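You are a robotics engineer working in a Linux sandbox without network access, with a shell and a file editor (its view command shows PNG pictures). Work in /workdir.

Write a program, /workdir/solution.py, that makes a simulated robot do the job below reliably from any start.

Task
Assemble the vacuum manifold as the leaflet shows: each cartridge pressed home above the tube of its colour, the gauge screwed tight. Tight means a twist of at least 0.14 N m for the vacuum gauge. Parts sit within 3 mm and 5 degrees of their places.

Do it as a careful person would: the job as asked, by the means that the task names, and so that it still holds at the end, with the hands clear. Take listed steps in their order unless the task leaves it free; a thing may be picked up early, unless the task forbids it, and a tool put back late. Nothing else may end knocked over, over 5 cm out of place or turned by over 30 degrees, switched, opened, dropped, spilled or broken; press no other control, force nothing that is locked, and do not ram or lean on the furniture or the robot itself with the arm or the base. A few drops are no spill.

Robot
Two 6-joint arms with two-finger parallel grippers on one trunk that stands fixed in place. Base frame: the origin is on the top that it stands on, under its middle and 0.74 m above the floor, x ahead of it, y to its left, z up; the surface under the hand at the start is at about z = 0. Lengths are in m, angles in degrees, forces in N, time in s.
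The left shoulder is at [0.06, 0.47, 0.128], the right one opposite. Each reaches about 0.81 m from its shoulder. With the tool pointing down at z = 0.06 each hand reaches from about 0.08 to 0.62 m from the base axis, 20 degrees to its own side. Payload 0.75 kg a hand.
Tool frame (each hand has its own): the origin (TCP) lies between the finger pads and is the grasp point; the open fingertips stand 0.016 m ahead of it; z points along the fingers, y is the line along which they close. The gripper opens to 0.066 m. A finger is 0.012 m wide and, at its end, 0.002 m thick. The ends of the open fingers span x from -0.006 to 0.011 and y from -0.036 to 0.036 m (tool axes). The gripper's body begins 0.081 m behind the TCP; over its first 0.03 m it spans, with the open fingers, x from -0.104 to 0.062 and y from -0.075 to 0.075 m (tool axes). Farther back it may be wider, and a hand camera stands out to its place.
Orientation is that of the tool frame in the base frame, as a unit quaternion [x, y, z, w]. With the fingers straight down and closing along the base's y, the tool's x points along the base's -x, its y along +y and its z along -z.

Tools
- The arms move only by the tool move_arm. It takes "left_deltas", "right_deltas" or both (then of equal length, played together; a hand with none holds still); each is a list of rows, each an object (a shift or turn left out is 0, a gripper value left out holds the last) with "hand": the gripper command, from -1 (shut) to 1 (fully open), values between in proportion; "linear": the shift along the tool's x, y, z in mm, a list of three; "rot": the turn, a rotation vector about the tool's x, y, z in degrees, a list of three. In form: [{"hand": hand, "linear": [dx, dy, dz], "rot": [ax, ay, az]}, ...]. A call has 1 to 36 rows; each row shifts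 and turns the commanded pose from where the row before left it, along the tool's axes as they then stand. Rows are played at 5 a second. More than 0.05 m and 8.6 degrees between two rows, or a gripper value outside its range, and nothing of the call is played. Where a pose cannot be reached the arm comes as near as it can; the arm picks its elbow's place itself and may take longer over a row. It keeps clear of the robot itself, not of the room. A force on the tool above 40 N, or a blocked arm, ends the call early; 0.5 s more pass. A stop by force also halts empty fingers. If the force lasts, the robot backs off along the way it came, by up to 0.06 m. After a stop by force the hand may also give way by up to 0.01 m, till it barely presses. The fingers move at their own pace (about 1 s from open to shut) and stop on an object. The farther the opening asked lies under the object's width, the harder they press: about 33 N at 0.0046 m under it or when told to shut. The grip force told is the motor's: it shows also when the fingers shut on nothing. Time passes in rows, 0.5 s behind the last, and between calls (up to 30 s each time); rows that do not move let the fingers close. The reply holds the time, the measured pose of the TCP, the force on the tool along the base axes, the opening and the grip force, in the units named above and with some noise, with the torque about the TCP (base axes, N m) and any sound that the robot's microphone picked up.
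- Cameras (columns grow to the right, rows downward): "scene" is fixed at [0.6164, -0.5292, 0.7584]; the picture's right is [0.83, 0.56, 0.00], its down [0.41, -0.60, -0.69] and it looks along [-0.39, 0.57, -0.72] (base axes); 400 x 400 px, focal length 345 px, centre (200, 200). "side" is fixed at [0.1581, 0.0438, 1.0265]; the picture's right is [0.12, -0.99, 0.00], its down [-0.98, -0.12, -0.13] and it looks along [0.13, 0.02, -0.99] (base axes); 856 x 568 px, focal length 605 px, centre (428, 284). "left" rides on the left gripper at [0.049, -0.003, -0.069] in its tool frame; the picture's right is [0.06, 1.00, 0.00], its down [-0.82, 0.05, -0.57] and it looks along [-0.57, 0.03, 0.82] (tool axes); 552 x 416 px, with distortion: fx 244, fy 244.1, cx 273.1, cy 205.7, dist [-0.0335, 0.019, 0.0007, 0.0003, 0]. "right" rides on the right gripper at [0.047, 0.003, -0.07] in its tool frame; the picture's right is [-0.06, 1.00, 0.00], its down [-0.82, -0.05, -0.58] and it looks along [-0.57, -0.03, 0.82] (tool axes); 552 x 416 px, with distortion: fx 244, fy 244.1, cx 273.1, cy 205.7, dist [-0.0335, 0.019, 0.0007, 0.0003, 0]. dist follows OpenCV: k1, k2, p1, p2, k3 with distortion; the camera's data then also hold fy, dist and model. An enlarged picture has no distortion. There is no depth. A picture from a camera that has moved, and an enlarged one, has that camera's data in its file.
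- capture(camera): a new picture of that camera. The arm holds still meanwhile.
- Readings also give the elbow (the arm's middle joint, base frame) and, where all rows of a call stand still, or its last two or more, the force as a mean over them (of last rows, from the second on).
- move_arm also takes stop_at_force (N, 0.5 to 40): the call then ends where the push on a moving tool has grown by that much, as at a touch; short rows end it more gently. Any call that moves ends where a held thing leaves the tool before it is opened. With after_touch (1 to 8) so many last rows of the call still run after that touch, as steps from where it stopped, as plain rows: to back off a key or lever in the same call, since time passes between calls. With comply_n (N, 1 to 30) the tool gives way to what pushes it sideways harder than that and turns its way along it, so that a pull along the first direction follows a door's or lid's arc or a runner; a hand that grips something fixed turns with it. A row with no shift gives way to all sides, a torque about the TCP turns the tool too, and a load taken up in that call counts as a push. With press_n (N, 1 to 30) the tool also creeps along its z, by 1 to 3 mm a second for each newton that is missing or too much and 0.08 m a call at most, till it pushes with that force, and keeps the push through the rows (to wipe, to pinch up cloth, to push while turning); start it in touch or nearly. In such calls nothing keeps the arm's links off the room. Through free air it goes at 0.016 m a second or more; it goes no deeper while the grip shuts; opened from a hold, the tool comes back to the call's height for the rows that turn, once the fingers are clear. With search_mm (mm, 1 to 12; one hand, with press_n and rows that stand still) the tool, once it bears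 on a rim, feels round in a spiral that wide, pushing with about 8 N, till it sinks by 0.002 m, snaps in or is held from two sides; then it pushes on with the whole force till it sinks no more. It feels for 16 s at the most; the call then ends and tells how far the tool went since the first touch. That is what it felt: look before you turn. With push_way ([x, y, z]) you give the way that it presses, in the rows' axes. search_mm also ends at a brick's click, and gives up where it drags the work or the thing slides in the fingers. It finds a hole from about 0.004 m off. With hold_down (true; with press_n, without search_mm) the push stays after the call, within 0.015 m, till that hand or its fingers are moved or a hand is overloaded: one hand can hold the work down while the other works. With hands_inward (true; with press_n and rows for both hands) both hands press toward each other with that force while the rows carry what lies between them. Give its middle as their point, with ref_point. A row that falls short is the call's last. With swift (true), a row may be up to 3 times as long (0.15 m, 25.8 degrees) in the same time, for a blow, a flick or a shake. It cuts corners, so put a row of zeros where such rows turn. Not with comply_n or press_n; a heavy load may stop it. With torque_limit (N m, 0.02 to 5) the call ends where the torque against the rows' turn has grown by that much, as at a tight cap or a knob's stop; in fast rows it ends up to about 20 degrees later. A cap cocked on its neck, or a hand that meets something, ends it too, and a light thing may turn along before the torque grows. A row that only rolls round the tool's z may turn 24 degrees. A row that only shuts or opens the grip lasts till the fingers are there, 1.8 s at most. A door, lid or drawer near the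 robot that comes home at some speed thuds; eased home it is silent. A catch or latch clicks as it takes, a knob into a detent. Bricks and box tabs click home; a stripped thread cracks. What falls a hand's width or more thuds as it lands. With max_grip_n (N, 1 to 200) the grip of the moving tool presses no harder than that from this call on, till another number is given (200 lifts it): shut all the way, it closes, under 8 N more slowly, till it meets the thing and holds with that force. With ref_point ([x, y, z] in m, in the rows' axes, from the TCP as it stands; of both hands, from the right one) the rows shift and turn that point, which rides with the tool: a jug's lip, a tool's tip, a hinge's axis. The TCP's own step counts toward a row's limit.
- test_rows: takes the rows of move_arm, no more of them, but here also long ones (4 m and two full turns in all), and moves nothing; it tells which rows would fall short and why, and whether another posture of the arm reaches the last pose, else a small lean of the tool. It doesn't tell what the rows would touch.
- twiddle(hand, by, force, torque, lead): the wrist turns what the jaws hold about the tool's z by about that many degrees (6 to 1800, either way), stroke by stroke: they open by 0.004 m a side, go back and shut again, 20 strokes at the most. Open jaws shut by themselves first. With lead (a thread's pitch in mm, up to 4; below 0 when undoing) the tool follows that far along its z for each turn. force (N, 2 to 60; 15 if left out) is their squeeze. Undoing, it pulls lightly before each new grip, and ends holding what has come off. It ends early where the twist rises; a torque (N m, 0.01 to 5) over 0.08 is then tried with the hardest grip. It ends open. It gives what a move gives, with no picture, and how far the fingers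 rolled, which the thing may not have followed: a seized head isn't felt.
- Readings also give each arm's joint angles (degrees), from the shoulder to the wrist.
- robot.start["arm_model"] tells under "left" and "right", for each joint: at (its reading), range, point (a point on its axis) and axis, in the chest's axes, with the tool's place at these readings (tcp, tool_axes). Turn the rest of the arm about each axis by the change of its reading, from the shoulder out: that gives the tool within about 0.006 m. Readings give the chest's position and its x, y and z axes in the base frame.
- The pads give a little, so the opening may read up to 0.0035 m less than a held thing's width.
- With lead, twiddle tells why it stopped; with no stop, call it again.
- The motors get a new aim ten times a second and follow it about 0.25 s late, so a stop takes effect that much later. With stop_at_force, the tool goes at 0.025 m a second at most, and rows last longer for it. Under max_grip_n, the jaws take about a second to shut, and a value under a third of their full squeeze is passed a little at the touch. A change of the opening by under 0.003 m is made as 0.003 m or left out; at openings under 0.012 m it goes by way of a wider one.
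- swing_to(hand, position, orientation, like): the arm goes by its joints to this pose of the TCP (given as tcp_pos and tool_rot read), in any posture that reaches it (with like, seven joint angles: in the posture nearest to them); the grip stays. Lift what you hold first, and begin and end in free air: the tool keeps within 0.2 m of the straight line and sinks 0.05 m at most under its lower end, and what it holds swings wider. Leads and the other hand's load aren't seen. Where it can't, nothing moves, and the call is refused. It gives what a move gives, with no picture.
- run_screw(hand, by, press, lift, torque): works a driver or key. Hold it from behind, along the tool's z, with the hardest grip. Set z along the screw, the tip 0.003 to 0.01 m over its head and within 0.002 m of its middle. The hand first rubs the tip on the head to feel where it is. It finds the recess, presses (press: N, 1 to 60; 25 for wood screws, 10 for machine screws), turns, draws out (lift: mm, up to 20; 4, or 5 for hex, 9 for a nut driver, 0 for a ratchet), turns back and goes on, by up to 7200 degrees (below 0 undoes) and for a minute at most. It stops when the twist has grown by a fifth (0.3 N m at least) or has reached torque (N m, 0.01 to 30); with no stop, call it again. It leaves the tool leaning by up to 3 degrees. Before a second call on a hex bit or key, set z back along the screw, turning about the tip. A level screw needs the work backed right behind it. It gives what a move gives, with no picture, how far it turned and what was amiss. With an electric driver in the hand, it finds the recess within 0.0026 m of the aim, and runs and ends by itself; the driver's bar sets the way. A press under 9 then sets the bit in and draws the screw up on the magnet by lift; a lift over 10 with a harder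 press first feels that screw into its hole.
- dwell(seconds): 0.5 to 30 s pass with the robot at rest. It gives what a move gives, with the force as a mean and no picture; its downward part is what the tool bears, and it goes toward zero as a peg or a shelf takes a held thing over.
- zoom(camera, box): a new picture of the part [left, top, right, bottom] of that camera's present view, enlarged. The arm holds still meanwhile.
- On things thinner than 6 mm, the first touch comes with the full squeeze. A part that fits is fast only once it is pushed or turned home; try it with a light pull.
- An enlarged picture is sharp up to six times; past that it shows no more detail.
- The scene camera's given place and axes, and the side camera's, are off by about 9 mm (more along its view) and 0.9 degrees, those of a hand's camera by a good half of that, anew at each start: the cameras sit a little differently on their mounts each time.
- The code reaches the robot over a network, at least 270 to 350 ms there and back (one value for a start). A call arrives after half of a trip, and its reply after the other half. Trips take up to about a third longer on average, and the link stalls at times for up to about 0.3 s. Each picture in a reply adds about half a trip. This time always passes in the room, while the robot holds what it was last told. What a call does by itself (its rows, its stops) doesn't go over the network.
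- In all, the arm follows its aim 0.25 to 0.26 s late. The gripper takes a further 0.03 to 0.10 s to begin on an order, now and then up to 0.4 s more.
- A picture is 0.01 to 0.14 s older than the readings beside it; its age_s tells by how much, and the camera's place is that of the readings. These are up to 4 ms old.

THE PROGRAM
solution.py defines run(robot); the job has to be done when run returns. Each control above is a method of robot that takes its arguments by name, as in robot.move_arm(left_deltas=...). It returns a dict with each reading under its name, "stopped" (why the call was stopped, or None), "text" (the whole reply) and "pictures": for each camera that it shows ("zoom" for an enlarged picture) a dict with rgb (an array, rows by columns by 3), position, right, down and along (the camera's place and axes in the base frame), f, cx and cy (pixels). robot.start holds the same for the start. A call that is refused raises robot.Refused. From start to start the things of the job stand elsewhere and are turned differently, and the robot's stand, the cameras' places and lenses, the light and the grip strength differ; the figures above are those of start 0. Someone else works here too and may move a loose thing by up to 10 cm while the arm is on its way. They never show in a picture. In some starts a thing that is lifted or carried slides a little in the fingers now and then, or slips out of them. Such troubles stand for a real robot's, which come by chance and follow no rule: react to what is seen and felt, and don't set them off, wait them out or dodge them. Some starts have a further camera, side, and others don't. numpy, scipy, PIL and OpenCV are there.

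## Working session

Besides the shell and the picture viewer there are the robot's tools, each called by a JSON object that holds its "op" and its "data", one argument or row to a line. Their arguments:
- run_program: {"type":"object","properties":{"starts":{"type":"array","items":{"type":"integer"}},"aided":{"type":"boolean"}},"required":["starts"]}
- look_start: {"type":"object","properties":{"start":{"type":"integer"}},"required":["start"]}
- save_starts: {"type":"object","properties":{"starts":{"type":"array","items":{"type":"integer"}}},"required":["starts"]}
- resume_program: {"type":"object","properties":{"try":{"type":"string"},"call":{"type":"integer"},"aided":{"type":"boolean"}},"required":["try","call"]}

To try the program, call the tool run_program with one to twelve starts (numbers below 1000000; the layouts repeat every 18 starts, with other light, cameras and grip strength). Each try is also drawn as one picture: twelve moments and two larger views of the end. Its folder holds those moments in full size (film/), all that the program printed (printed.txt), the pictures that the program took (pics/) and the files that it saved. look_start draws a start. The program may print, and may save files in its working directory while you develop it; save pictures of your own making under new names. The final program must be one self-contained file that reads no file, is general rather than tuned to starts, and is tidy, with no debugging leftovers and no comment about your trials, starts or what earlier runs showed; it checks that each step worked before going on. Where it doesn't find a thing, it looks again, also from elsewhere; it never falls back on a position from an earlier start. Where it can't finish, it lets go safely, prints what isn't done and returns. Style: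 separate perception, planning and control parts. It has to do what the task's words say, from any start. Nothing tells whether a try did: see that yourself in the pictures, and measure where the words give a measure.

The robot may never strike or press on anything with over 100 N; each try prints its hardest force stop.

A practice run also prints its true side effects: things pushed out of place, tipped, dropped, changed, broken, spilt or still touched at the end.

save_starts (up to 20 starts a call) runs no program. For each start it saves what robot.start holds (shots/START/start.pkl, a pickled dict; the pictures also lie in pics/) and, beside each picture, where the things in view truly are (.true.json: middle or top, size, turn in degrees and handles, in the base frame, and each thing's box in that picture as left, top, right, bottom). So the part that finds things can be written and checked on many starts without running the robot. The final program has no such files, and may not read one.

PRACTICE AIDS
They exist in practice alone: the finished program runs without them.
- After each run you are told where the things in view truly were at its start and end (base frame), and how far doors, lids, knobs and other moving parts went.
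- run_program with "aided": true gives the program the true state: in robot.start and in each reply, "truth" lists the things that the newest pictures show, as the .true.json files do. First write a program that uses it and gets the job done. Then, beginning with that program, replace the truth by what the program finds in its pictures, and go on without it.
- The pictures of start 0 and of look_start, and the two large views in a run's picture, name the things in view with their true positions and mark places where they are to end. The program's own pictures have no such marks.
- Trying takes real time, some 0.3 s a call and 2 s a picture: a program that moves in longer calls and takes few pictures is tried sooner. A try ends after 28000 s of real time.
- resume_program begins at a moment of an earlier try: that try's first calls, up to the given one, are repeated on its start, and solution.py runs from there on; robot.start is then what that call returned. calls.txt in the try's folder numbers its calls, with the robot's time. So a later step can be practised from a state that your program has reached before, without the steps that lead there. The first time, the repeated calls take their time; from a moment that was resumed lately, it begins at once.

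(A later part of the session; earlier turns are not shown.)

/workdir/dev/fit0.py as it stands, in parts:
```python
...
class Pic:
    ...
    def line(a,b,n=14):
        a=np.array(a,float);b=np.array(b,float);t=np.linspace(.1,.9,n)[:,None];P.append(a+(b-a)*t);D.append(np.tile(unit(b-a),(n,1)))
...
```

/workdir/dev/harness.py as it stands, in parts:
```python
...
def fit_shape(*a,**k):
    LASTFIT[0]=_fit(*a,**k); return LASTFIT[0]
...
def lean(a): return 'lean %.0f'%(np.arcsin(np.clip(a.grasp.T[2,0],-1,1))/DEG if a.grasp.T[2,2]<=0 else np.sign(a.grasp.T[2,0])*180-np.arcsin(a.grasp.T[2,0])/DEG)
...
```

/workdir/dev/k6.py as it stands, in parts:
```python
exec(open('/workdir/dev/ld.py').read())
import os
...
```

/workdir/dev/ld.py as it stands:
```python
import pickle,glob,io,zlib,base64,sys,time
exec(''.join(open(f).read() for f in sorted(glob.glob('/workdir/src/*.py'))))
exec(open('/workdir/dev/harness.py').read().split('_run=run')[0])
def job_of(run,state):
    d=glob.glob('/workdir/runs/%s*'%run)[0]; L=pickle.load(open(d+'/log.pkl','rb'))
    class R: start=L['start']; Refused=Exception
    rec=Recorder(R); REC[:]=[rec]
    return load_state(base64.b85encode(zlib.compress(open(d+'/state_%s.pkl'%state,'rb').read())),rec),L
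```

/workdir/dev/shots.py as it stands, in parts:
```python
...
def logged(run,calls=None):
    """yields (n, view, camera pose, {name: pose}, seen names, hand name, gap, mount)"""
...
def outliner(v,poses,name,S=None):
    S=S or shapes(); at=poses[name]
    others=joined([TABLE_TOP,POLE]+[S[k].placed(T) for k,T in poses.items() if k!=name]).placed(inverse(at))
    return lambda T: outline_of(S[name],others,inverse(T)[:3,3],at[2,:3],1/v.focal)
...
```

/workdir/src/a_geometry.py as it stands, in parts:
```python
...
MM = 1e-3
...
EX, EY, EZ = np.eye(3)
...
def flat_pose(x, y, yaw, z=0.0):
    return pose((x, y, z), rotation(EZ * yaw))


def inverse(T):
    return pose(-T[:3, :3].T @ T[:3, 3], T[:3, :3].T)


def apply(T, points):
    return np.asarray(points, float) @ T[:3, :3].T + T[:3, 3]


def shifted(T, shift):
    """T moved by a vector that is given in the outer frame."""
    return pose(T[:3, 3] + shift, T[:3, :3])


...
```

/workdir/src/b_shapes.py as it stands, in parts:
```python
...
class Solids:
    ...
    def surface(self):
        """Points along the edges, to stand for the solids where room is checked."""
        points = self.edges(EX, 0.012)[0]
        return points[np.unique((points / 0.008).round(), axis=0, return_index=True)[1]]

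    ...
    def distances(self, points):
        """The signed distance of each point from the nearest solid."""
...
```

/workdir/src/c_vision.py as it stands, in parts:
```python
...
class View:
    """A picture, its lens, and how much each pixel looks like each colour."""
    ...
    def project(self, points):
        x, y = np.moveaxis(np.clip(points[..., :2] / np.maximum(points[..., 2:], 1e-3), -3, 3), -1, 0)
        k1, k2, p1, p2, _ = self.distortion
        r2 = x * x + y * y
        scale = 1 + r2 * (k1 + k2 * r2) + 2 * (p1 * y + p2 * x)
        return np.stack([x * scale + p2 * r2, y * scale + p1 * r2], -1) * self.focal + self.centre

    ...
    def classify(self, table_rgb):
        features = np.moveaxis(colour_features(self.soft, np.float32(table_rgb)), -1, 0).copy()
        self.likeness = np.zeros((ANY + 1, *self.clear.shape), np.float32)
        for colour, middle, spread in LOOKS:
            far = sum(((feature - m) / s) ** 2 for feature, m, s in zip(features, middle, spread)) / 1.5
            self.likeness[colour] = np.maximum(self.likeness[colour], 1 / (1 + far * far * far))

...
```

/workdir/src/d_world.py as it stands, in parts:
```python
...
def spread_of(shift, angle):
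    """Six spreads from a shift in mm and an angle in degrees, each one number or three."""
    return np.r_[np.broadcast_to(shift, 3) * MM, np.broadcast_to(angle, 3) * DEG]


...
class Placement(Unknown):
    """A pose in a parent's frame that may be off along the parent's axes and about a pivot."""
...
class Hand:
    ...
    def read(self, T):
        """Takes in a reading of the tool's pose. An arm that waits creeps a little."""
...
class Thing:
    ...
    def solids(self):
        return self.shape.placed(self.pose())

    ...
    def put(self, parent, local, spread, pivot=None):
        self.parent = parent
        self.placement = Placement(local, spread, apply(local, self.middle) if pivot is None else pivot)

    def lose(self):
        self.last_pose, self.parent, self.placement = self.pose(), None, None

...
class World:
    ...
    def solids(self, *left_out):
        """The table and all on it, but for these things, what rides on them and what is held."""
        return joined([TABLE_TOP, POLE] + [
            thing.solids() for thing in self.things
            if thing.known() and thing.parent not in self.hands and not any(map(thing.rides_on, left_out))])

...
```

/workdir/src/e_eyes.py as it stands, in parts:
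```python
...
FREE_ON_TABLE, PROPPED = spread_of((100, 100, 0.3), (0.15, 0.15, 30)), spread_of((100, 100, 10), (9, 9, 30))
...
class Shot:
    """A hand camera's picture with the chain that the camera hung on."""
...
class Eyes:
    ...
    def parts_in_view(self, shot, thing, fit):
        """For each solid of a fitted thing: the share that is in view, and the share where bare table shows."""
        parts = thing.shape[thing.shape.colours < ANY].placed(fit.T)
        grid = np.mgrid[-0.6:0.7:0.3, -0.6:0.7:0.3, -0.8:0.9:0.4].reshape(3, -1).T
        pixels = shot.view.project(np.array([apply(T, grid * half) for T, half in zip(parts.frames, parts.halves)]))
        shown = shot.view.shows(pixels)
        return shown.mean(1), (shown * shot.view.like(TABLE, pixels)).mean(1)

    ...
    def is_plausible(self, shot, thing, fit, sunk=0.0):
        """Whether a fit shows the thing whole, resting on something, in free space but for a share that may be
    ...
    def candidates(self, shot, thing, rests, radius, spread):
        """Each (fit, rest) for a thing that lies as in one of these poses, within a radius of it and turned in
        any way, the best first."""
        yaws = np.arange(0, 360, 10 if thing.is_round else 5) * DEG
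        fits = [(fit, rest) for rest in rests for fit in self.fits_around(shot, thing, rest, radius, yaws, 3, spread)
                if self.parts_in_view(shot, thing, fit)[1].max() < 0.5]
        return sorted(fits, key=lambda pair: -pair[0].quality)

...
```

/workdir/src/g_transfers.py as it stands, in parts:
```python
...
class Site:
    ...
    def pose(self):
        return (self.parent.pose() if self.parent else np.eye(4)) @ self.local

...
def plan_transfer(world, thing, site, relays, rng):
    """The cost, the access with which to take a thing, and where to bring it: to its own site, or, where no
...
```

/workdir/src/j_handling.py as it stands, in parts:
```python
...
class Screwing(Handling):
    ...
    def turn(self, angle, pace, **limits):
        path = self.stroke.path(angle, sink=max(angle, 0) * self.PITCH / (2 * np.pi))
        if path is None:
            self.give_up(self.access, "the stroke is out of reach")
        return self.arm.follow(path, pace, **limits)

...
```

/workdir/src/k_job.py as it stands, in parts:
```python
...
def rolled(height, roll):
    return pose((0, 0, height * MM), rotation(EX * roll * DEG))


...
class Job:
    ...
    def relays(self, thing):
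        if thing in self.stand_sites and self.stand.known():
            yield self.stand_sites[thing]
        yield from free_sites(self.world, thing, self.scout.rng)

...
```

```bash
cd /workdir; cp -r src src_bak_045; cat > dev/k7.py <<'EOF'
exec(open('/workdir/dev/ld.py').read())
job,L=job_of('045_start113','survey'); w=job.world; th=job.rack
shots=[n for n in L['notes'] if n[0]=='shot' and 'rack' in n[4] and n[1]>50]
T=shots[-1][4]['rack']; print(T.round(3)*1000)
F=T@pose((0,0,23*MM))@turn(EX*np.pi)@pose((0,0,-23*MM))
for P in (T,F):
    th.put(None,P,FREE_ON_TABLE); t=time.time(); p=plan_transfer(w,th,job.sites[th],job.relays(th),job.scout.rng)
    print(p and (p[0],p[1].hand.name,lean(p[1]),p[2] is job.sites[th]),time.time()-t)
print(w.solids(th)[1:].distances(apply(F,th.shape.surface())).min(), apply(F,th.shape.surface())[:,2].min())
EOF
export OMP_NUM_THREADS=1 OPENBLAS_NUM_THREADS=1; python3 dev/k7.py; ls runs | tr '\n' ' ' | tail -c 2500
```

```text
[[-238.   14. -971.  495.]
 [-971.   -1.  238.  217.]
 [   2. 1000.   14.   17.]
 [   0.    0.    0. 1000.]]
None 0.055745840072631836
None 0.024069547653198242
-0.000820374309328159 -0.004483169407167829
002_start1 003_start1 004_start0 005_start0 006_start0 007_start0 008_start0 008_start12 008_start14 008_start15 008_start17 008_start8 011_start24 011_start25 011_start28 011_start40 011_start47 011_start50 012_start4 013_start4 014_start4 015_start4 016_start4 017_start4 018_start4 019_start4 020_start4 021_start4 022_start4 023_start4 024_start0 024_start1 024_start2 024_start3 024_start5 024_start6 025_start2 026_start1 026_start10 026_start11 026_start12 026_start13 026_start14 026_start15 026_start16 026_start2 026_start7 026_start8 026_start9 027_start71 028_start9 029_start0 029_start14 029_start3 029_start4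 029_start5 029_start6 030_start4 031_start19 031_start20 031_start25 031_start26 031_start27 031_start28 031_start29 031_start30 032_start27 033_start27 034_start19 035_start27 036_start19 037_start25 038_start26 039_start72 039_start73 039_start74 039_start75 039_start76 039_start77 039_start78 039_start79 039_start80 039_start81 039_start82 039_start83 040_start80 041_start80 042_start80 043_start84 043_start85 043_start86 043_start87 043_start88 043_start89 043_start90 043_start91 043_start92 043_start93 043_start94 043_start95 044_start100 044_start101 044_start102 044_start103 044_start104 044_start105 044_start106 044_start107 044_start96 044_start97 044_start98 044_start99 045_start108 045_start109 045_start110 045_start111 045_start112 045_start113 045_start114 045_start115 045_start116 045_start117 045_start118 045_start125 
```

```bash
cd /workdir; ls -t dev | head -40; grep -l "'shot'" dev/*.py; cat dev/k4.py dev/k3.py 2>/dev/null | head -70; cat dev/m.py dev/sum.py
```

```text
k7.py
k6.py
k5.py
k4.py
k3.py
k2.py
k1.py
f4.py
harness.py
mc3.py
lint.py
f3.py
p1.py
f2.py
f1.py
drops.py
mc_cart.pkl
mc_lid.pkl
mc2.py
mc_rack.pkl
mc.py
held4.py
held3.py
held2.py
held.pkl
held.py
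oor2.py
oor.py
dist.py
sum.py
u14.py
r2.py
r1.py
ld.py
s2.py
x_self.py
m.py
st1.py
v11.py
n.sh
dev/f1.py
dev/f4.py
dev/harness.py
dev/held.py
dev/k7.py
dev/r1.py
dev/shots.py
exec(open('/workdir/dev/k2.py').read().split("if __name__")[0])
for run in sorted(glob.glob('/workdir/runs/043*')):
    P,L=pairs(run)
    for k,p in P.items():
        A=np.vstack([np.hstack([T[:3,:3],np.eye(3)]) for T,C,i in p]); b=np.concatenate([C[:3,3]-T[:3,3] for T,C,i in p])
        x=np.linalg.lstsq(A,b,rcond=None)[0]
        h=Hand(k,L['start']); K=h.kinematics
        R=[r for n,kw,r in L['log'] if n=='move_arm' and k+'_deltas' in kw]
        F=[K.forward(np.array(r[k+'_joint angles'])[K.JOINTS]*DEG) for r in R]; Ts=[tool_pose(r,k) for r in R]
        A=np.vstack([np.hstack([T[:3,:3],np.eye(3)]) for T in Ts]); b=np.concatenate([f[:3,3]-T[:3,3] for f,T in zip(F,Ts)])
        y=np.linalg.lstsq(A,b,rcond=None)[0]
        print(run[-7:],k[0],'d cam',x[3:]/MM,'| FK-TCP tool',y[:3]/MM,'base',y[3:]/MM,'res',(b-A@y).reshape(-1,3).std(0)/MM,'shoulder',K.shoulder/MM,'%.1f %.1f %.1f'%(K.upper/MM,K.fore/MM,K.hand/MM))
exec(open('/workdir/dev/k2.py').read().split("if __name__")[0])
allr=[];alla=[]
for run in sorted(glob.glob('/workdir/runs/043*')):
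    P,L=pairs(run)
    for k,p in P.items():
        A=np.vstack([np.hstack([T[:3,:3],np.eye(3)]) for T,C,i in p]); b=np.concatenate([C[:3,3]-T[:3,3] for T,C,i in p])
        x=np.linalg.lstsq(A,b,rcond=None)[0]; r=(b-A@x).reshape(-1,3)/MM
        R=Rotation.from_matrix([T[:3,:3].T@C[:3,:3] for T,C,i in p]); a=(R.mean().inv()*R).as_rotvec()/DEG
        allr.append(r); alla.append(a)
        for rr,aa,(T,C,i) in zip(r,a,p):
            if np.linalg.norm(rr)>0.8 or np.linalg.norm(aa)>0.3: print(run[-7:],k[0],i,rr,aa,[n for n,_,_ in L['log'][i-4:i]])
r=np.vstack(allr); a=np.vstack(alla); print(len(r),np.percentile(np.linalg.norm(r,axis=1),[50,90,99,100]),np.percentile(np.linalg.norm(a,axis=1),[50,90,99,100]),a.std(0))
import sys,cv2,numpy as np,glob
d=glob.glob('/workdir/runs/%s*'%sys.argv[1])[0]; cols=int(sys.argv[2]); k=float(sys.argv[3])
ims=[cv2.resize(cv2.imread('%s/v%03d.jpg'%(d,int(n))),None,fx=k,fy=k,interpolation=cv2.INTER_AREA) for n in sys.argv[4:] if glob.glob('%s/v%03d.jpg'%(d,int(n)))]
h=max(i.shape[0] for i in ims);w=max(i.shape[1] for i in ims);rows=-(-len(ims)//cols)
m=np.zeros((h*rows,w*cols,3),np.uint8)
for k,i in enumerate(ims): m[k//cols*h:k//cols*h+i.shape[0],k%cols*w:k%cols*w+i.shape[1]]=i
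cv2.imwrite('/workdir/pics/t.png',m)
import sys,re,glob,collections
for d in sorted(sum([glob.glob('/workdir/runs/%s*'%a) for a in sys.argv[1:]],[]),key=lambda d:(d.split('_')[0],int(d.split('start')[-1]))):
    try: lines=open(d+'/notes.txt').read().split('\n')
    except OSError: print(d,'no notes'); continue
    cur=''; miss=collections.Counter(); ev=[]
    for l in lines:
        m=re.match(r'\s*\d+ PUT (.*) on (\w+)',l)
        if m: cur=m.group(1); ev+=['relay '+cur] if m.group(2) in('None','stand') else []
        if 'NOT IN' in l: miss[cur]+=1
        if re.search('TROUBLE|Traceback|HEARD (?!snap)',l) or 'STOPPED' in l and 'torque grew' not in l or 'SCREWED False' in l: ev.append(re.sub(r'\s+',' ',l.replace('TROUBLE ','').replace('the ',''))[:70])
        if 'VERIFY' in l: ev.append('v'+l.split()[0])
    print(d.split('/')[-1],lines[-2].strip(),open(d+'/printed.txt').read().strip()[-100:],'| misses',dict(miss),'|','; '.join(ev[:14]))
```

```bash
cd /workdir; cat dev/shots.py; cat dev/f4.py | head -40; sed -n 1,40p src/h_control.py >/dev/null; cat src/h_control.py
```

```text
exec(open('/workdir/dev/replay.py').read())
class Still:
    def __init__(s,T): s.T=T
def logged(run,calls=None):
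    """yields (n, view, camera pose, {name: pose}, seen names, hand name, gap, mount)"""
    d=load_log(glob.glob('/workdir/runs/%s*'%run)[0])
    for e in d['notes']:
        if e[0]=='shot' and (calls is None or e[1] in calls):
            _,n,hand,cam,poses,seen,rgb,gap,mount=e[:9]
            v=View(list(d['log'][n-1][2]['pictures'].values())[0]); v.classify(rgb)
            for hull in finger_hulls(gap,1.2*MM): v.cover(apply(inverse(mount),hull))
            if len(e)>10: v.clear=np.unpackbits(e[10])[:v.clear.size].reshape(v.clear.shape)
            v.table_rgb=rgb
            yield n,v,cam,poses,seen,hand,gap,mount
def shapes():
    s={'tank':TANK,'rack':RACK,'lid':LID,'stand':STAND,'gauge':GAUGE,'leaflet':LEAFLET}
    for c,n in COLOUR_NAMES.items(): s[n+' tube']=tube_shape(c); s[n+' cartridge']=cartridge_shape(c)
    return s
def outliner(v,poses,name,S=None):
    S=S or shapes(); at=poses[name]
    others=joined([TABLE_TOP,POLE]+[S[k].placed(T) for k,T in poses.items() if k!=name]).placed(inverse(at))
    return lambda T: outline_of(S[name],others,inverse(T)[:3,3],at[2,:3],1/v.focal)
def show(v,of,T,k=1.5,label='',crop=True):
    o=of(T); o=o[v.shows(v.project(apply(T,o.points)))]
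    im=cv2.resize(v.rgb,None,fx=k,fy=k,interpolation=cv2.INTER_CUBIC)
    if len(o):
        px,ac,mv=in_picture(v,o,T); grain=max(1.0,0.3*MM*v.focal/np.median(apply(T,o.points)[:,2]))
        off,sure=find_edges(v,o,px,ac,2*grain)[:2]; m=sure*np.exp(-(off/grain/1.3)**2)
        for p,s in zip(px,m): dots(im,p[None],(0,255,255) if s>.5 else (255,255,0) if s>.1 else (255,0,255),k,1.2)
        if crop:
            lo=np.maximum(px.min(0)*k-40,0).astype(int); hi=(px.max(0)*k+40).astype(int); im=im[lo[1]:hi[1],lo[0]:hi[0]].copy()
    cv2.putText(im,label,(3,16),0,.5,(255,255,0),1)
    return im
exec(open('/workdir/dev/faces.py').read())
exec(open('/workdir/dev/ld.py').read())
exec('def load_log'+open('/workdir/dev/replay.py').read().split('def load_log')[1].split('def true_poses')[0])
def views(run,lo,hi):
    L=load_log('/workdir/runs/'+run); P={i+1:p for i,_,_,_,p in pics_of(L)}
    for e in L['notes']:
        if e[0]=='shot' and lo<=e[1]<=hi and 'lid' in e[4]:
            v=View(P[e[1]]); v.clear=np.unpackbits(e[10])[:v.clear.size].reshape(v.clear.shape); v.classify(e[6])
            yield e[1],v,inverse(e[3])@e[4]['lid'],e[4]
def q(shape,v,T,poses):
    at=poses['lid']; others=(TABLE_TOP+TANK.placed(poses['tank'])).placed(inverse(at))
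    f=fit_shape(v,lambda T:outline_of(shape,others,inverse(T)[:3,3],at[2,:3],1/v.focal),T,np.diag(spread_of(2,1.5)**2),np.random.default_rng(0),0.6)
    return f.quality if f else 0

def lid(x,y,z0,z1,c): return box(100,29,(z1,18),WHITE)+box(x,y,(z0,z1),c)+LID[3:]
V=list(views('040_start80',3,25))
U=[]
for run in ('039_start72','039_start75','039_start78','039_start81'):
    n=open('/workdir/runs/%s/notes.txt'%run).read().split('\n'); a=int([l for l in n if 'STATE blue_tube' in l][0].split()[0]); b=int([l for l in n if 'STATE lid' in l][0].split()[0])
    U+=list(views(run,a,b))+list(views(run,b+100,b+140))
base=np.array([q(LID[:2]+LID[3:],v,T,p) for n,v,T,p in U]); U=[u for u,b in zip(U,base) if b>0.45]; base=base[base>0.45]; print(len(U),base.mean())
for a in [(93.5,22.5,0,8,ANY),(92.5,21.5,2,8,BLACK),(92.5,21.5,0,6,BLACK),(92.5,21.5,0.5,7,BLACK),(92.5,21.5,1,7,BLACK),(92.5,21.5,1,8,BLACK)]:
    u=np.array([q(lid(*a),v,T,p) for n,v,T,p in U])
    print(a,np.array([q(lid(*a),v,T,p) for n,v,T,p in V]).round(2).tolist(),'upright %.3f min %.2f'%(u.mean(),u.min()),np.sort(u-base)[[0,1,2,-3,-2,-1]].round(2).tolist(),flush=True)


# =============================================================================
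# Control: moving a soft arm with friction in its joints to where it is meant to be
# =============================================================================

class Arm:
    """Each joint's command leads the joint by its friction and, in contact, by a strain. Where the
    arm comes to rest also scatters, so only a part of each miss is put down to the command."""

    STIFFNESS = np.array([43, 215, 190, 10, 37, 10])

    def __init__(self, robot, world, hand):
        self.robot, self.world, self.hand = robot, world, hand
        self.rested_at = hand.posture.reading
        self.lead, self.strain, self.scatter = np.zeros((3, 6))
        self.reply, self.heard = None, ""

    def call(self, **arguments):
        """Moves the arm, takes in the readings, and notices a lost load. False if the move ended early."""
        try:
            self.reply = reply = self.robot.move_arm(**arguments)
        except self.robot.Refused as refusal:
            raise Trouble(f"a move was refused ({refusal})")
        self.heard += str(reply.get("heard", ""))
        for hand in self.world.hands:
            hand.read(tool_pose(reply, hand.name))
            hand.gap = reply[hand.name + "_finger_gap"]
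        loads = filter(None, map(self.world.held_by, self.world.hands))
        lost = next((load for load in loads if load.parent.gap < load.width - 5 * MM), None)
        stopped = reply["stopped"] or "hand out of reach" in reply["text"]
        if stopped or lost:
            self.rested_at = self.hand.posture.reading
            self.lead, self.strain, self.scatter = -self.friction(self.rested_at)[0], np.zeros(6), np.zeros(6)
        if lost:
            lost.lose()
            raise Trouble(f"the {lost.name} slipped out of the fingers")
        return not stopped

    def rows(self, rows, **limits):
        return all(self.call(**{self.hand.name + "_deltas": rows[first:first + 36]}, **limits)
                   for first in range(0, len(rows), 36))

    def can_follow(self, path):
        """Asks the robot whether it would keep clear of itself along a path."""
        picks = np.linspace(0, len(path) - 1, 30).round().astype(int)
        poses = [self.hand.kinematics.forward(self.hand.reading_for(q)) for q in path[picks]]
        rows = [row_between(A, B) for A, B in zip(poses, poses[1:])]
        try:
            return "would fall short" not in self.robot.test_rows(**{self.hand.name + "_deltas": rows})["text"]
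        except self.robot.Refused:
            return False

    def friction(self, q):
        """The middle and half the width of the band in which each joint's command can lie without moving it."""
        load = self.hand.kinematics.gravity(q)[1]
        return (np.array([0, -0.12 * load, 0, 0, 0, 0]) * DEG,
                np.array([0.12, 0.1 + 0.08 * abs(load), 0.3, 0.13, 0.2, 0.12]) * DEG)

    def strain_for(self, force, point):
        """The strain with which the hand exerts this force at a point, and no torque about it."""
        wrench = np.r_[force, np.cross(point - self.hand.pose()[:3, 3], force)]
        return self.hand.kinematics.jacobian(self.hand.joints()).T @ wrench / self.STIFFNESS

    def follow(self, path, pace=1.0, gap=None, strain=None, **limits):
        """Plays a path of joint angles from where the arm is. A move into contact names the strain
        to end with; any other move lets the strain go. False if the move was stopped."""
        kinematics, here = self.hand.kinematics, self.rested_at
        readings = np.array([self.hand.posture.reading] + [self.hand.reading_for(q) for q in self.timed(path, pace)])
        strains = np.linspace(self.strain, np.zeros(6) if strain is None else strain, len(readings))
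        commands = [kinematics.forward(here + self.friction(here)[0] + self.lead + self.strain - self.scatter)]
        self.lead = self.lead + here - readings[0]
        for before, q, self.strain in zip(readings, readings[1:], strains[1:]):
            middle, width = self.friction(q)
            self.lead = np.clip(self.lead + 8 * (q - before), -width, width)
            commands.append(kinematics.forward(q + middle + self.lead + self.strain))
        rows = [row for A, B in zip(commands, commands[1:]) for row in rows_between(A, B)] + [{}, {}]
        if gap is not None:
            rows[0]["hand"] = grip_value(gap)
        self.rested_at, self.scatter = readings[-1], np.zeros(6)
        if not self.rows(rows, **limits):
            return False
        self.rested_at = self.hand.posture.reading
        if strain is None:
            self.scatter = 0.4 * (self.rested_at - readings[-1])
        else:
            self.strain = self.strain + readings[-1] - self.rested_at
        return True

    def timed(self, path, pace):
        """One posture for each row, easing in and out."""
        poses = [self.hand.kinematics.forward(q) for q in path]
        lengths = [max(*(np.array(apart(A, B)) / (0.042, 7.5 * DEG)), np.abs(a - b).max() / (9 * DEG), 1e-6)
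                   for A, B, a, b in zip(poses, poses[1:], path, path[1:])]
        way = np.r_[0, np.cumsum(lengths)]
        count = int(way[-1] / pace) + 3
        speeds = np.minimum(np.minimum(np.arange(count), np.arange(count)[::-1]) + 1, 3)
        marks = way[-1] * np.cumsum(speeds) / speeds.sum()
        return np.column_stack([np.interp(marks, way, joint) for joint in np.transpose(path)])

    def line_to(self, T):
        unwobble = inverse(self.hand.wobble())
        return straight(self.hand, self.hand.pose() @ unwobble, T @ unwobble)

    def slide(self, T, pace=0.4, **options):
        """Moves the tool in a straight line. False if the move was stopped."""
        path = self.line_to(T)
        if path is None:
            raise Trouble("the way is out of reach")
        return self.follow(path, pace, **options)

    def settle(self, T, tolerance, slack):
        """Corrects the tool's place until it is within the tolerance sideways and within the slack in height."""
        for _ in range(3):
            miss, angle = self.hand.pose()[:3, 3] - T[:3, 3], apart(self.hand.pose(), T)[1]
            if np.linalg.norm(miss[:2]) < tolerance and abs(miss[2]) < slack and angle < 1 * DEG:
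                return
            self.slide(T)

    def back_off(self, shift):
        """Shifts the hand in a straight line by this much, or as far as the arm can."""
        for share in (1, 0.8, 0.6, 0.4, 0.2):
            T = shifted(self.hand.pose(), shift * share)
            if self.line_to(T) is not None and self.hand.kinematics.solve(T)[2] > 22 * DEG:
                self.slide(T)
                return

    def grip(self, gap, **limits):
        self.rows([{"hand": grip_value(gap)}], **limits)


class Body:
    """Both arms, of which one at a time travels through free air."""

    def __init__(self, robot, world):
        self.world, self.arms = world, {hand: Arm(robot, world, hand) for hand in world.hands}
        self.keep_out = []

    def park(self, hand):
        if np.abs(hand.joints() - parked(hand)).max() > 5 * DEG:
            self.move(hand, parked(hand))

    def travel(self, hand, goal, gap=None):
        """Takes one arm to a posture, with the other arm out of the way."""
        self.park(self.world.other(hand))
        self.move(hand, goal, gap)

    def obstacles(self, hand):
        load = self.world.held_by(self.world.other(hand))
        return joined([self.world.solids(), *self.keep_out, *([load.solids()] if load else ())])

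    def route(self, room, goal, gap):
        paths = itertools.islice(room.routes(room.hand.joints(), goal, gap), 6)
        return next(filter(self.arms[room.hand].can_follow, paths), None)

    def move(self, hand, goal, gap=None):
        if goal is None:
            raise Trouble(f"the {hand.name} arm does not reach")
        load, widest = self.world.held_by(hand), max(hand.gap, gap or 0)
        room = Room(self.world, hand, self.obstacles(hand), load and load.shape.placed(load.placement.local()),
                    beside=[self.world.other(hand).joints()])
        path = self.route(room, goal, widest)
        if path is None:
            self.arms[hand].back_off(0.06 * EZ)
            path = self.route(room, goal, widest)
        if path is None:
            raise Trouble(f"there is no free way for the {hand.name} arm")
        hand.wobbles = ()
        if not self.arms[hand].follow(path, pace=0.7 if load else 1.0, gap=gap):
            raise Trouble(f"the {hand.name} arm was stopped on its way")


def grip_value(gap):
    return float(np.clip(2 * gap / FULL_GAP - 1, -1, 1))


def row_between(A, B):
    twist = twist_of(inverse(A) @ B)
    return {"linear": (twist[:3] / MM).tolist(), "rot": (twist[3:] / DEG).tolist()}


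def rows_between(A, B):
    count = int(max(np.array(apart(A, B)) / (0.048, 8.3 * DEG))) + 1
    poses = [between(A, B, share) for share in np.linspace(0, 1, count + 1)]
    return [row_between(a, b) for a, b in zip(poses, poses[1:])]
```

```bash
cd /workdir; cat > dev/k8.py <<'EOF'
exec(open('/workdir/dev/shots.py').read())
for n,v,cam,poses,seen,hand,gap,mount in logged('045_start113',range(50,80)):
    if 'rack' not in poses: continue
    out=[]
    for ax in (0*EX,EX,EY,EZ):
        P=dict(poses); P['rack']=poses['rack']@pose((0,0,23*MM))@turn(ax*np.pi)@pose((0,0,-23*MM))
        f=fit_shape(v,outliner(v,P,'rack'),inverse(cam)@P['rack'],np.diag(spread_of(3,3)**2),np.random.default_rng(0),0.6)
        out.append('%.2f n%d z%.0f'%(f.quality,f.count,apply(cam@f.T,np.array([0,0,23*MM]))[2]/MM) if f else '-')
    print(n,out)
EOF
export OMP_NUM_THREADS=1 OPENBLAS_NUM_THREADS=1; python3 dev/k8.py
```

```text
53 ['0.72 n460 z13', '0.64 n426 z13', '0.65 n417 z13', '0.73 n473 z13']
56 ['0.67 n426 z14', '0.78 n466 z14', '0.64 n461 z13', '0.68 n420 z14']
59 ['0.60 n432 z18', '0.60 n402 z17', '0.58 n394 z17', '0.63 n419 z17']
62 ['0.55 n246 z14', '0.69 n252 z14', '0.75 n230 z14', '0.72 n214 z16']
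65 ['0.67 n441 z17', '0.67 n405 z15', '0.55 n404 z16', '0.64 n443 z17']
68 ['0.58 n240 z16', '0.71 n232 z15', '0.73 n209 z15', '0.63 n224 z17']
71 ['0.62 n444 z17', '0.59 n415 z17', '0.60 n402 z16', '0.68 n432 z18']
74 ['0.64 n218 z16', '0.70 n214 z15', '0.71 n197 z14', '0.62 n221 z17']
77 ['0.70 n443 z17', '0.66 n416 z17', '0.63 n414 z17', '0.69 n441 z17']
```

```bash
cd /workdir; cat > dev/k9.py <<'EOF'
exec(open('/workdir/dev/ld.py').read())
def pic(entry):
    p=dict(list(entry[2]['pictures'].values())[0]); p['rgb']=cv2.imdecode(p['rgb'],1); return p
def shots_of(job,L,lo,hi):
    for e in L['notes']:
        if e[0]=='shot' and lo<=e[1]<=hi:
            v=View(pic(L['log'][e[1]-1])); v.clear=np.unpackbits(e[10])[:v.clear.size].reshape(v.clear.shape); v.classify(e[6])
            s=Shot(job.world.hands[e[2]=='right'],v); s.camera=(Placement(e[3],spread_of(1,0.3)),); s.n=e[1]; s.poses=e[4]
            yield s
if __name__=='__main__':
  job,L=job_of('045_start113','survey'); w=job.world; th=job.rack; th.lose(); E=job.scout.eyes
  for s in shots_of(job,L,52,59):
    fits=E.candidates(s,th,th.rests,1.0,FREE_ON_TABLE); print(s.n)
    for f,r in fits[:7]:
        T=s.pose()@f.T; print('  q%.2f n%d'%(f.quality,f.count),[i for i,x in enumerate(th.rests) if x is r],apply(T,np.array([0,0,23*MM]))/MM,T[:2,0].round(2).tolist(),T[:2,2].round(2).tolist(),E.is_plausible(s,th,f),*[np.round(a,2).tolist() for a in E.parts_in_view(s,th,f)])
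EOF
export OMP_NUM_THREADS=1 OPENBLAS_NUM_THREADS=1; python3 dev/k9.py; python3 dev/m.py 045_start113 2 0.7 52 53 59 62; grep -h -A12 '"name": ".*rack' shots/0/pics/*left*.true.json | head -30
```

```text
52
  q0.70 n157 [2] [472.7 223.7  19.6] [-0.24, -0.97] [0.97, -0.24] True [1.0, 1.0, 1.0, 1.0, 1.0] [0.009999999776482582, 0.0, 0.009999999776482582, 0.0, 0.009999999776482582]
  q0.64 n182 [1] [472.7 224.1  19.8] [-0.24, -0.97] [-0.97, 0.24] True [1.0, 1.0, 1.0, 1.0, 1.0] [0.0, 0.009999999776482582, 0.009999999776482582, 0.0, 0.0]
  q0.50 n25 [3] [595.1 215.   50.4] [0.94, 0.15] [0.3, 0.05] False [1.0, 1.0, 1.0, 1.0, 1.0] [0.009999999776482582, 0.009999999776482582, 0.009999999776482582, 0.10999999940395355, 0.009999999776482582]
  q0.41 n27 [3] [588.1 208.2  49.7] [-0.94, -0.15] [-0.3, -0.05] False [1.0, 1.0, 1.0, 1.0, 1.0] [0.009999999776482582, 0.009999999776482582, 0.009999999776482582, 0.0, 0.009999999776482582]
  q0.30 n180 [3] [467.9 227.2  50. ] [-0.4, -0.86] [-0.13, -0.28] True [1.0, 1.0, 1.0, 1.0, 1.0] [0.2199999988079071, 0.18000000715255737, 0.019999999552965164, 0.009999999776482582, 0.009999999776482582]
  q0.29 n140 [0] [470.5 222.9  23. ] [-0.24, -0.97] [-0.0, 0.0] True [1.0, 1.0, 1.0, 1.0, 1.0] [0.18000000715255737, 0.18000000715255737, 0.019999999552965164, 0.0, 0.0]
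  q0.29 n134 [0] [470.4 223.   22.9] [0.24, 0.97] [-0.0, 0.0] True [1.0, 1.0, 1.0, 1.0, 1.0] [0.18000000715255737, 0.18000000715255737, 0.0, 0.009999999776482582, 0.0]
53
  q0.57 n469 [1] [472.6 223.8  17.1] [-0.24, -0.97] [-0.97, 0.24] True [1.0, 1.0, 1.0, 1.0, 1.0] [0.0, 0.05999999865889549, 0.0, 0.0, 0.009999999776482582]
  q0.42 n424 [2] [471.6 221.7  17.9] [-0.23, -0.97] [0.97, -0.23] True [1.0, 1.0, 1.0, 1.0, 1.0] [0.029999999329447746, 0.0, 0.05000000074505806, 0.0, 0.0]
  q0.31 n151 [0] [484.6 294.   27.5] [0.23, 0.97] [-0.02, -0.0] False [0.64, 0.92, 0.0, 1.0, 0.0] [0.11999999731779099, 0.2800000011920929, 0.0, 0.33000001311302185, 0.0]
  q0.30 n244 [0] [468.  225.1  26.9] [-0.24, -0.97] [-0.01, 0.0] True [1.0, 1.0, 1.0, 1.0, 1.0] [0.20000000298023224, 0.2199999988079071, 0.0, 0.12999999523162842, 0.0]
  q0.25 n347 [1] [454.7 155.9  19.5] [-0.24, -0.97] [-0.97, 0.24] False [0.88, 0.8, 0.0, 1.0, 1.0] [0.10999999940395355, 0.20000000298023224, 0.0, 0.23999999463558197, 0.019999999552965164]
  q0.22 n163 [3] [386.8 140.   50.2] [-0.2, -0.93] [-0.06, -0.3] False [0.5, 0.64, 0.0, 1.0, 0.0] [0.0, 0.0, 0.0, 0.0, 0.0]
56
  q0.61 n462 [2] [474.3 223.3  19.1] [-0.24, -0.97] [0.97, -0.24] True [1.0, 1.0, 1.0, 1.0, 1.0] [0.019999999552965164, 0.009999999776482582, 0.0, 0.019999999552965164, 0.019999999552965164]
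  q0.57 n450 [1] [474.1 223.4  18.9] [-0.24, -0.97] [-0.97, 0.24] True [1.0, 1.0, 1.0, 1.0, 1.0] [0.009999999776482582, 0.019999999552965164, 0.0, 0.019999999552965164, 0.019999999552965164]
  q0.47 n298 [1] [456.8 151.3  19.8] [0.24, 0.97] [0.97, -0.24] False [0.92, 0.84, 1.0, 0.0, 1.0] [0.18000000715255737, 0.009999999776482582, 0.49000000953674316, 0.0, 0.019999999552965164]
  q0.27 n418 [2] [470.4 208.5  18.9] [0.24, 0.97] [-0.97, 0.24] True [1.0, 1.0, 1.0, 1.0, 1.0] [0.009999999776482582, 0.019999999552965164, 0.33000001311302185, 0.25, 0.4300000071525574]
59
  q0.57 n397 [2] [472.4 223.9  18.3] [-0.23, -0.97] [0.97, -0.23] True [1.0, 1.0, 1.0, 0.67, 1.0] [0.0, 0.0, 0.0, 0.0, 0.009999999776482582]
  q0.34 n237 [0] [470.6 228.6  26.3] [-0.24, -0.97] [-0.01, 0.0] True [1.0, 1.0, 1.0, 0.56, 1.0] [0.20000000298023224, 0.20000000298023224, 0.0, 0.07999999821186066, 0.12999999523162842]
  q0.33 n260 [2] [490.3 295.5  18. ] [0.24, 0.97] [-0.97, 0.24] False [0.8, 0.6, 0.0, 1.0, 0.29] [0.1899999976158142, 0.0, 0.0, 0.11999999731779099, 0.2800000011920929]
  q0.27 n357 [3] [474.7 227.6  50.1] [0.15, 0.94] [0.05, 0.3] False [1.0, 1.0, 0.11, 1.0, 1.0] [0.1599999964237213, 0.2800000011920929, 0.10999999940395355, 0.019999999552965164, 0.009999999776482582]
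  q0.23 n265 [1] [496.9 297.8  21.5] [0.24, 0.97] [0.97, -0.24] False [0.6, 0.8, 0.0, 1.0, 0.0] [0.10000000149011612, 0.14000000059604645, 0.0, 0.09000000357627869, 0.0]
{"time_s": 0.0, "things": [{"name": "manifold tank", "centre": [0.391, 0.036, 0.053], "size": [0.238, 0.084, 0.106], "yaw": 95.0, "tilt": 0, "foot_top_z": [0.0, 0.106], "box": [46, 76, 305, 176]}, {"name": "collection rack", "centre": [0.508, 0.219, 0.042], "size": [0.185, 0.043, 0.083], "yaw": 94.0, "tilt": 0, "foot_top_z": [0.0, 0.083], "box": [269, 187, 380, 236]}, {"name": "manifold lid", "centre": [0.276, 0.257, 0.016], "size": [0.2, 0.058, 0.032], "yaw": -95.0, "tilt": 0, "foot_top_z": [0.0, 0.032], "box": [314, -10, 530, 73]}, {"name": "red collection tube", "centre": [0.287, -0.218, 0.042], "size": [0.016, 0.016, 0.075], "yaw": -84.0, "tilt": 0, "foot_top_z": [0.004, 0.079]}, {"name": "yellow collection tube", "centre": [0.292, -0.268, 0.042], "size": [0.016, 0.016, 0.075], "yaw": -84.0, "tilt": 0, "foot_top_z": [0.004, 0.079]}, {"name": "blue collection tube", "centre": [0.282, -0.168, 0.042], "size": [0.016, 0.016, 0.075], "yaw": -84.0, "tilt": 0, "foot_top_z": [0.004, 0.079]}, {"name": "vacuum gauge", "centre": [0.327, -0.32, 0.04], "size": [0.042, 0.042, 0.038], "yaw": -84.0, "tilt": 0, "foot_top_z": [0.021, 0.059]}, {"name": "red cartridge", "centre": [0.285, -0.063, 0.009], "size": [0.021, 0.021, 0.071], "yaw": 41.0, "tilt": 87, "foot_top_z": [-0.003, 0.021], "box": [80, -7, 127, 32]}, {"name": "yellow cartridge", "centre": [0.273, 0.076, 0.008], "size": [0.021, 0.021, 0.071], "yaw": 50.0, "tilt": 88, "foot_top_z": [-0.007, 0.024], "box": [217, -6, 250, 32]}, {"name": "blue cartridge", "centre": [0.473, -0.055, 0.009], "size": [0.021, 0.021, 0.071], "yaw": 89.0, "tilt": 87, "foot_top_z": [-0.003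, 0.021]}, {"name": "cartridge stand", "centre": [0.32, -0.245, 0.016], "size": [0.22, 0.11, 0.032], "yaw": -84.0, "tilt": 0, "foot_top_z": [0.0, 0.032], "box": [-15, -12, 58, 83]}, {"name": "leaflet", "centre": [0.659, 0.108, 0.133], "size": [0.42, 0.193, 0.265], "yaw": -92.0, "tilt": 0, "foot_top_z": [0.0, 0.265], "box": [72, 214, 398, 420]}]}
```

View /workdir/pics/t.png

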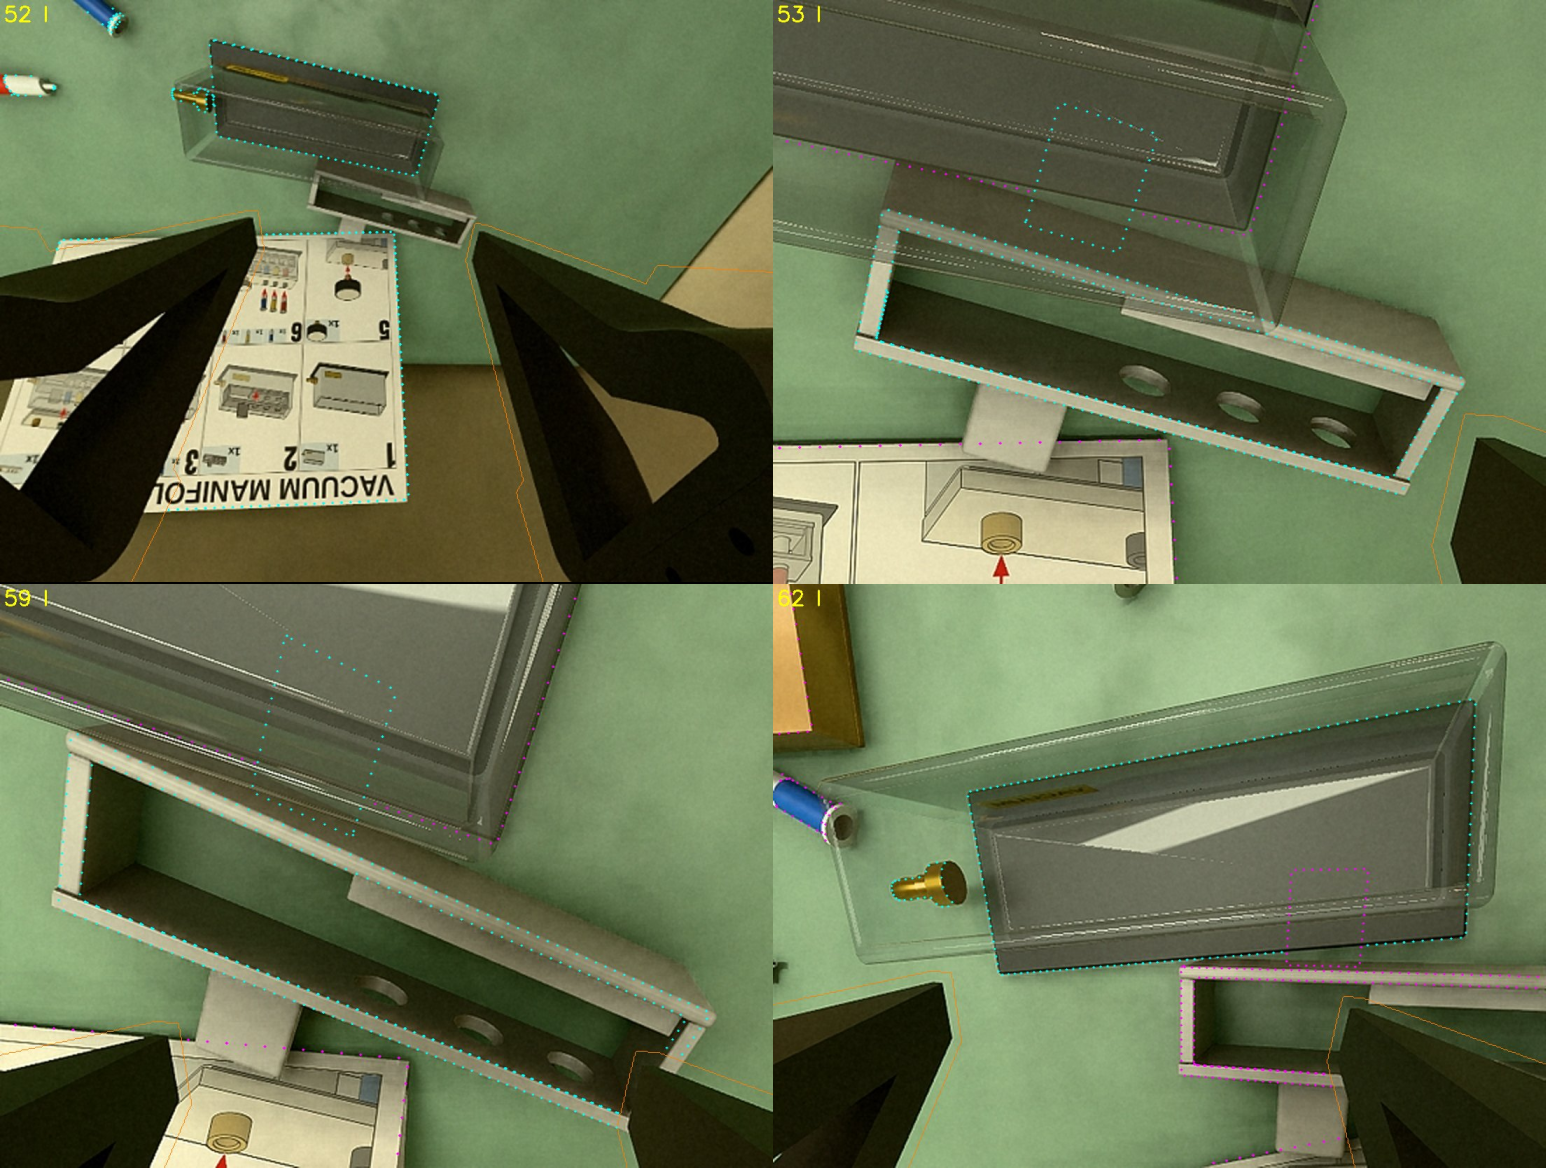

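```bash
cd /workdir; cat > dev/k10.py <<'EOF'
__name__='x'
exec(open('/workdir/dev/k9.py').read())
job,L=job_of('045_start113','survey')
T=flat_pose(0,0,np.arctan2(-0.971,-0.238))@rolled(21.5,-90); T=shifted(T,np.array([0.4727,0.2237,0.0215])-apply(T,np.array([0,0,23*MM])))
ims=[]
for s in shots_of(job,L,53,59):
    # rectify onto the rack's upper side plane
    k=7; X,Z=np.meshgrid(np.arange(-100,100,1/k),np.arange(-8,56,1/k)); P=np.stack([X,np.full(X.shape,-21.5),Z],-1)*MM
    px=s.view.project(apply(inverse(s.pose())@T,P)).astype(np.float32)
    im=cv2.remap(s.view.rgb,px,None,cv2.INTER_CUBIC)
    for x in (-92.5,-87,87,92.5,-85,18): cv2.line(im,(int((x+100)*k),k*25),(int((x+100)*k),k*35),(0,255,255),1)
    for z in (0,5,42,46): cv2.line(im,(k*130,int((z+8)*k)),(k*140,int((z+8)*k)),(0,255,255),1)
    ims.append(im)
cv2.imwrite('pics/t.png',np.vstack(ims)[:,:,::-1])
EOF
export OMP_NUM_THREADS=1 OPENBLAS_NUM_THREADS=1; python3 dev/k10.py
```

```text
(no output)
```

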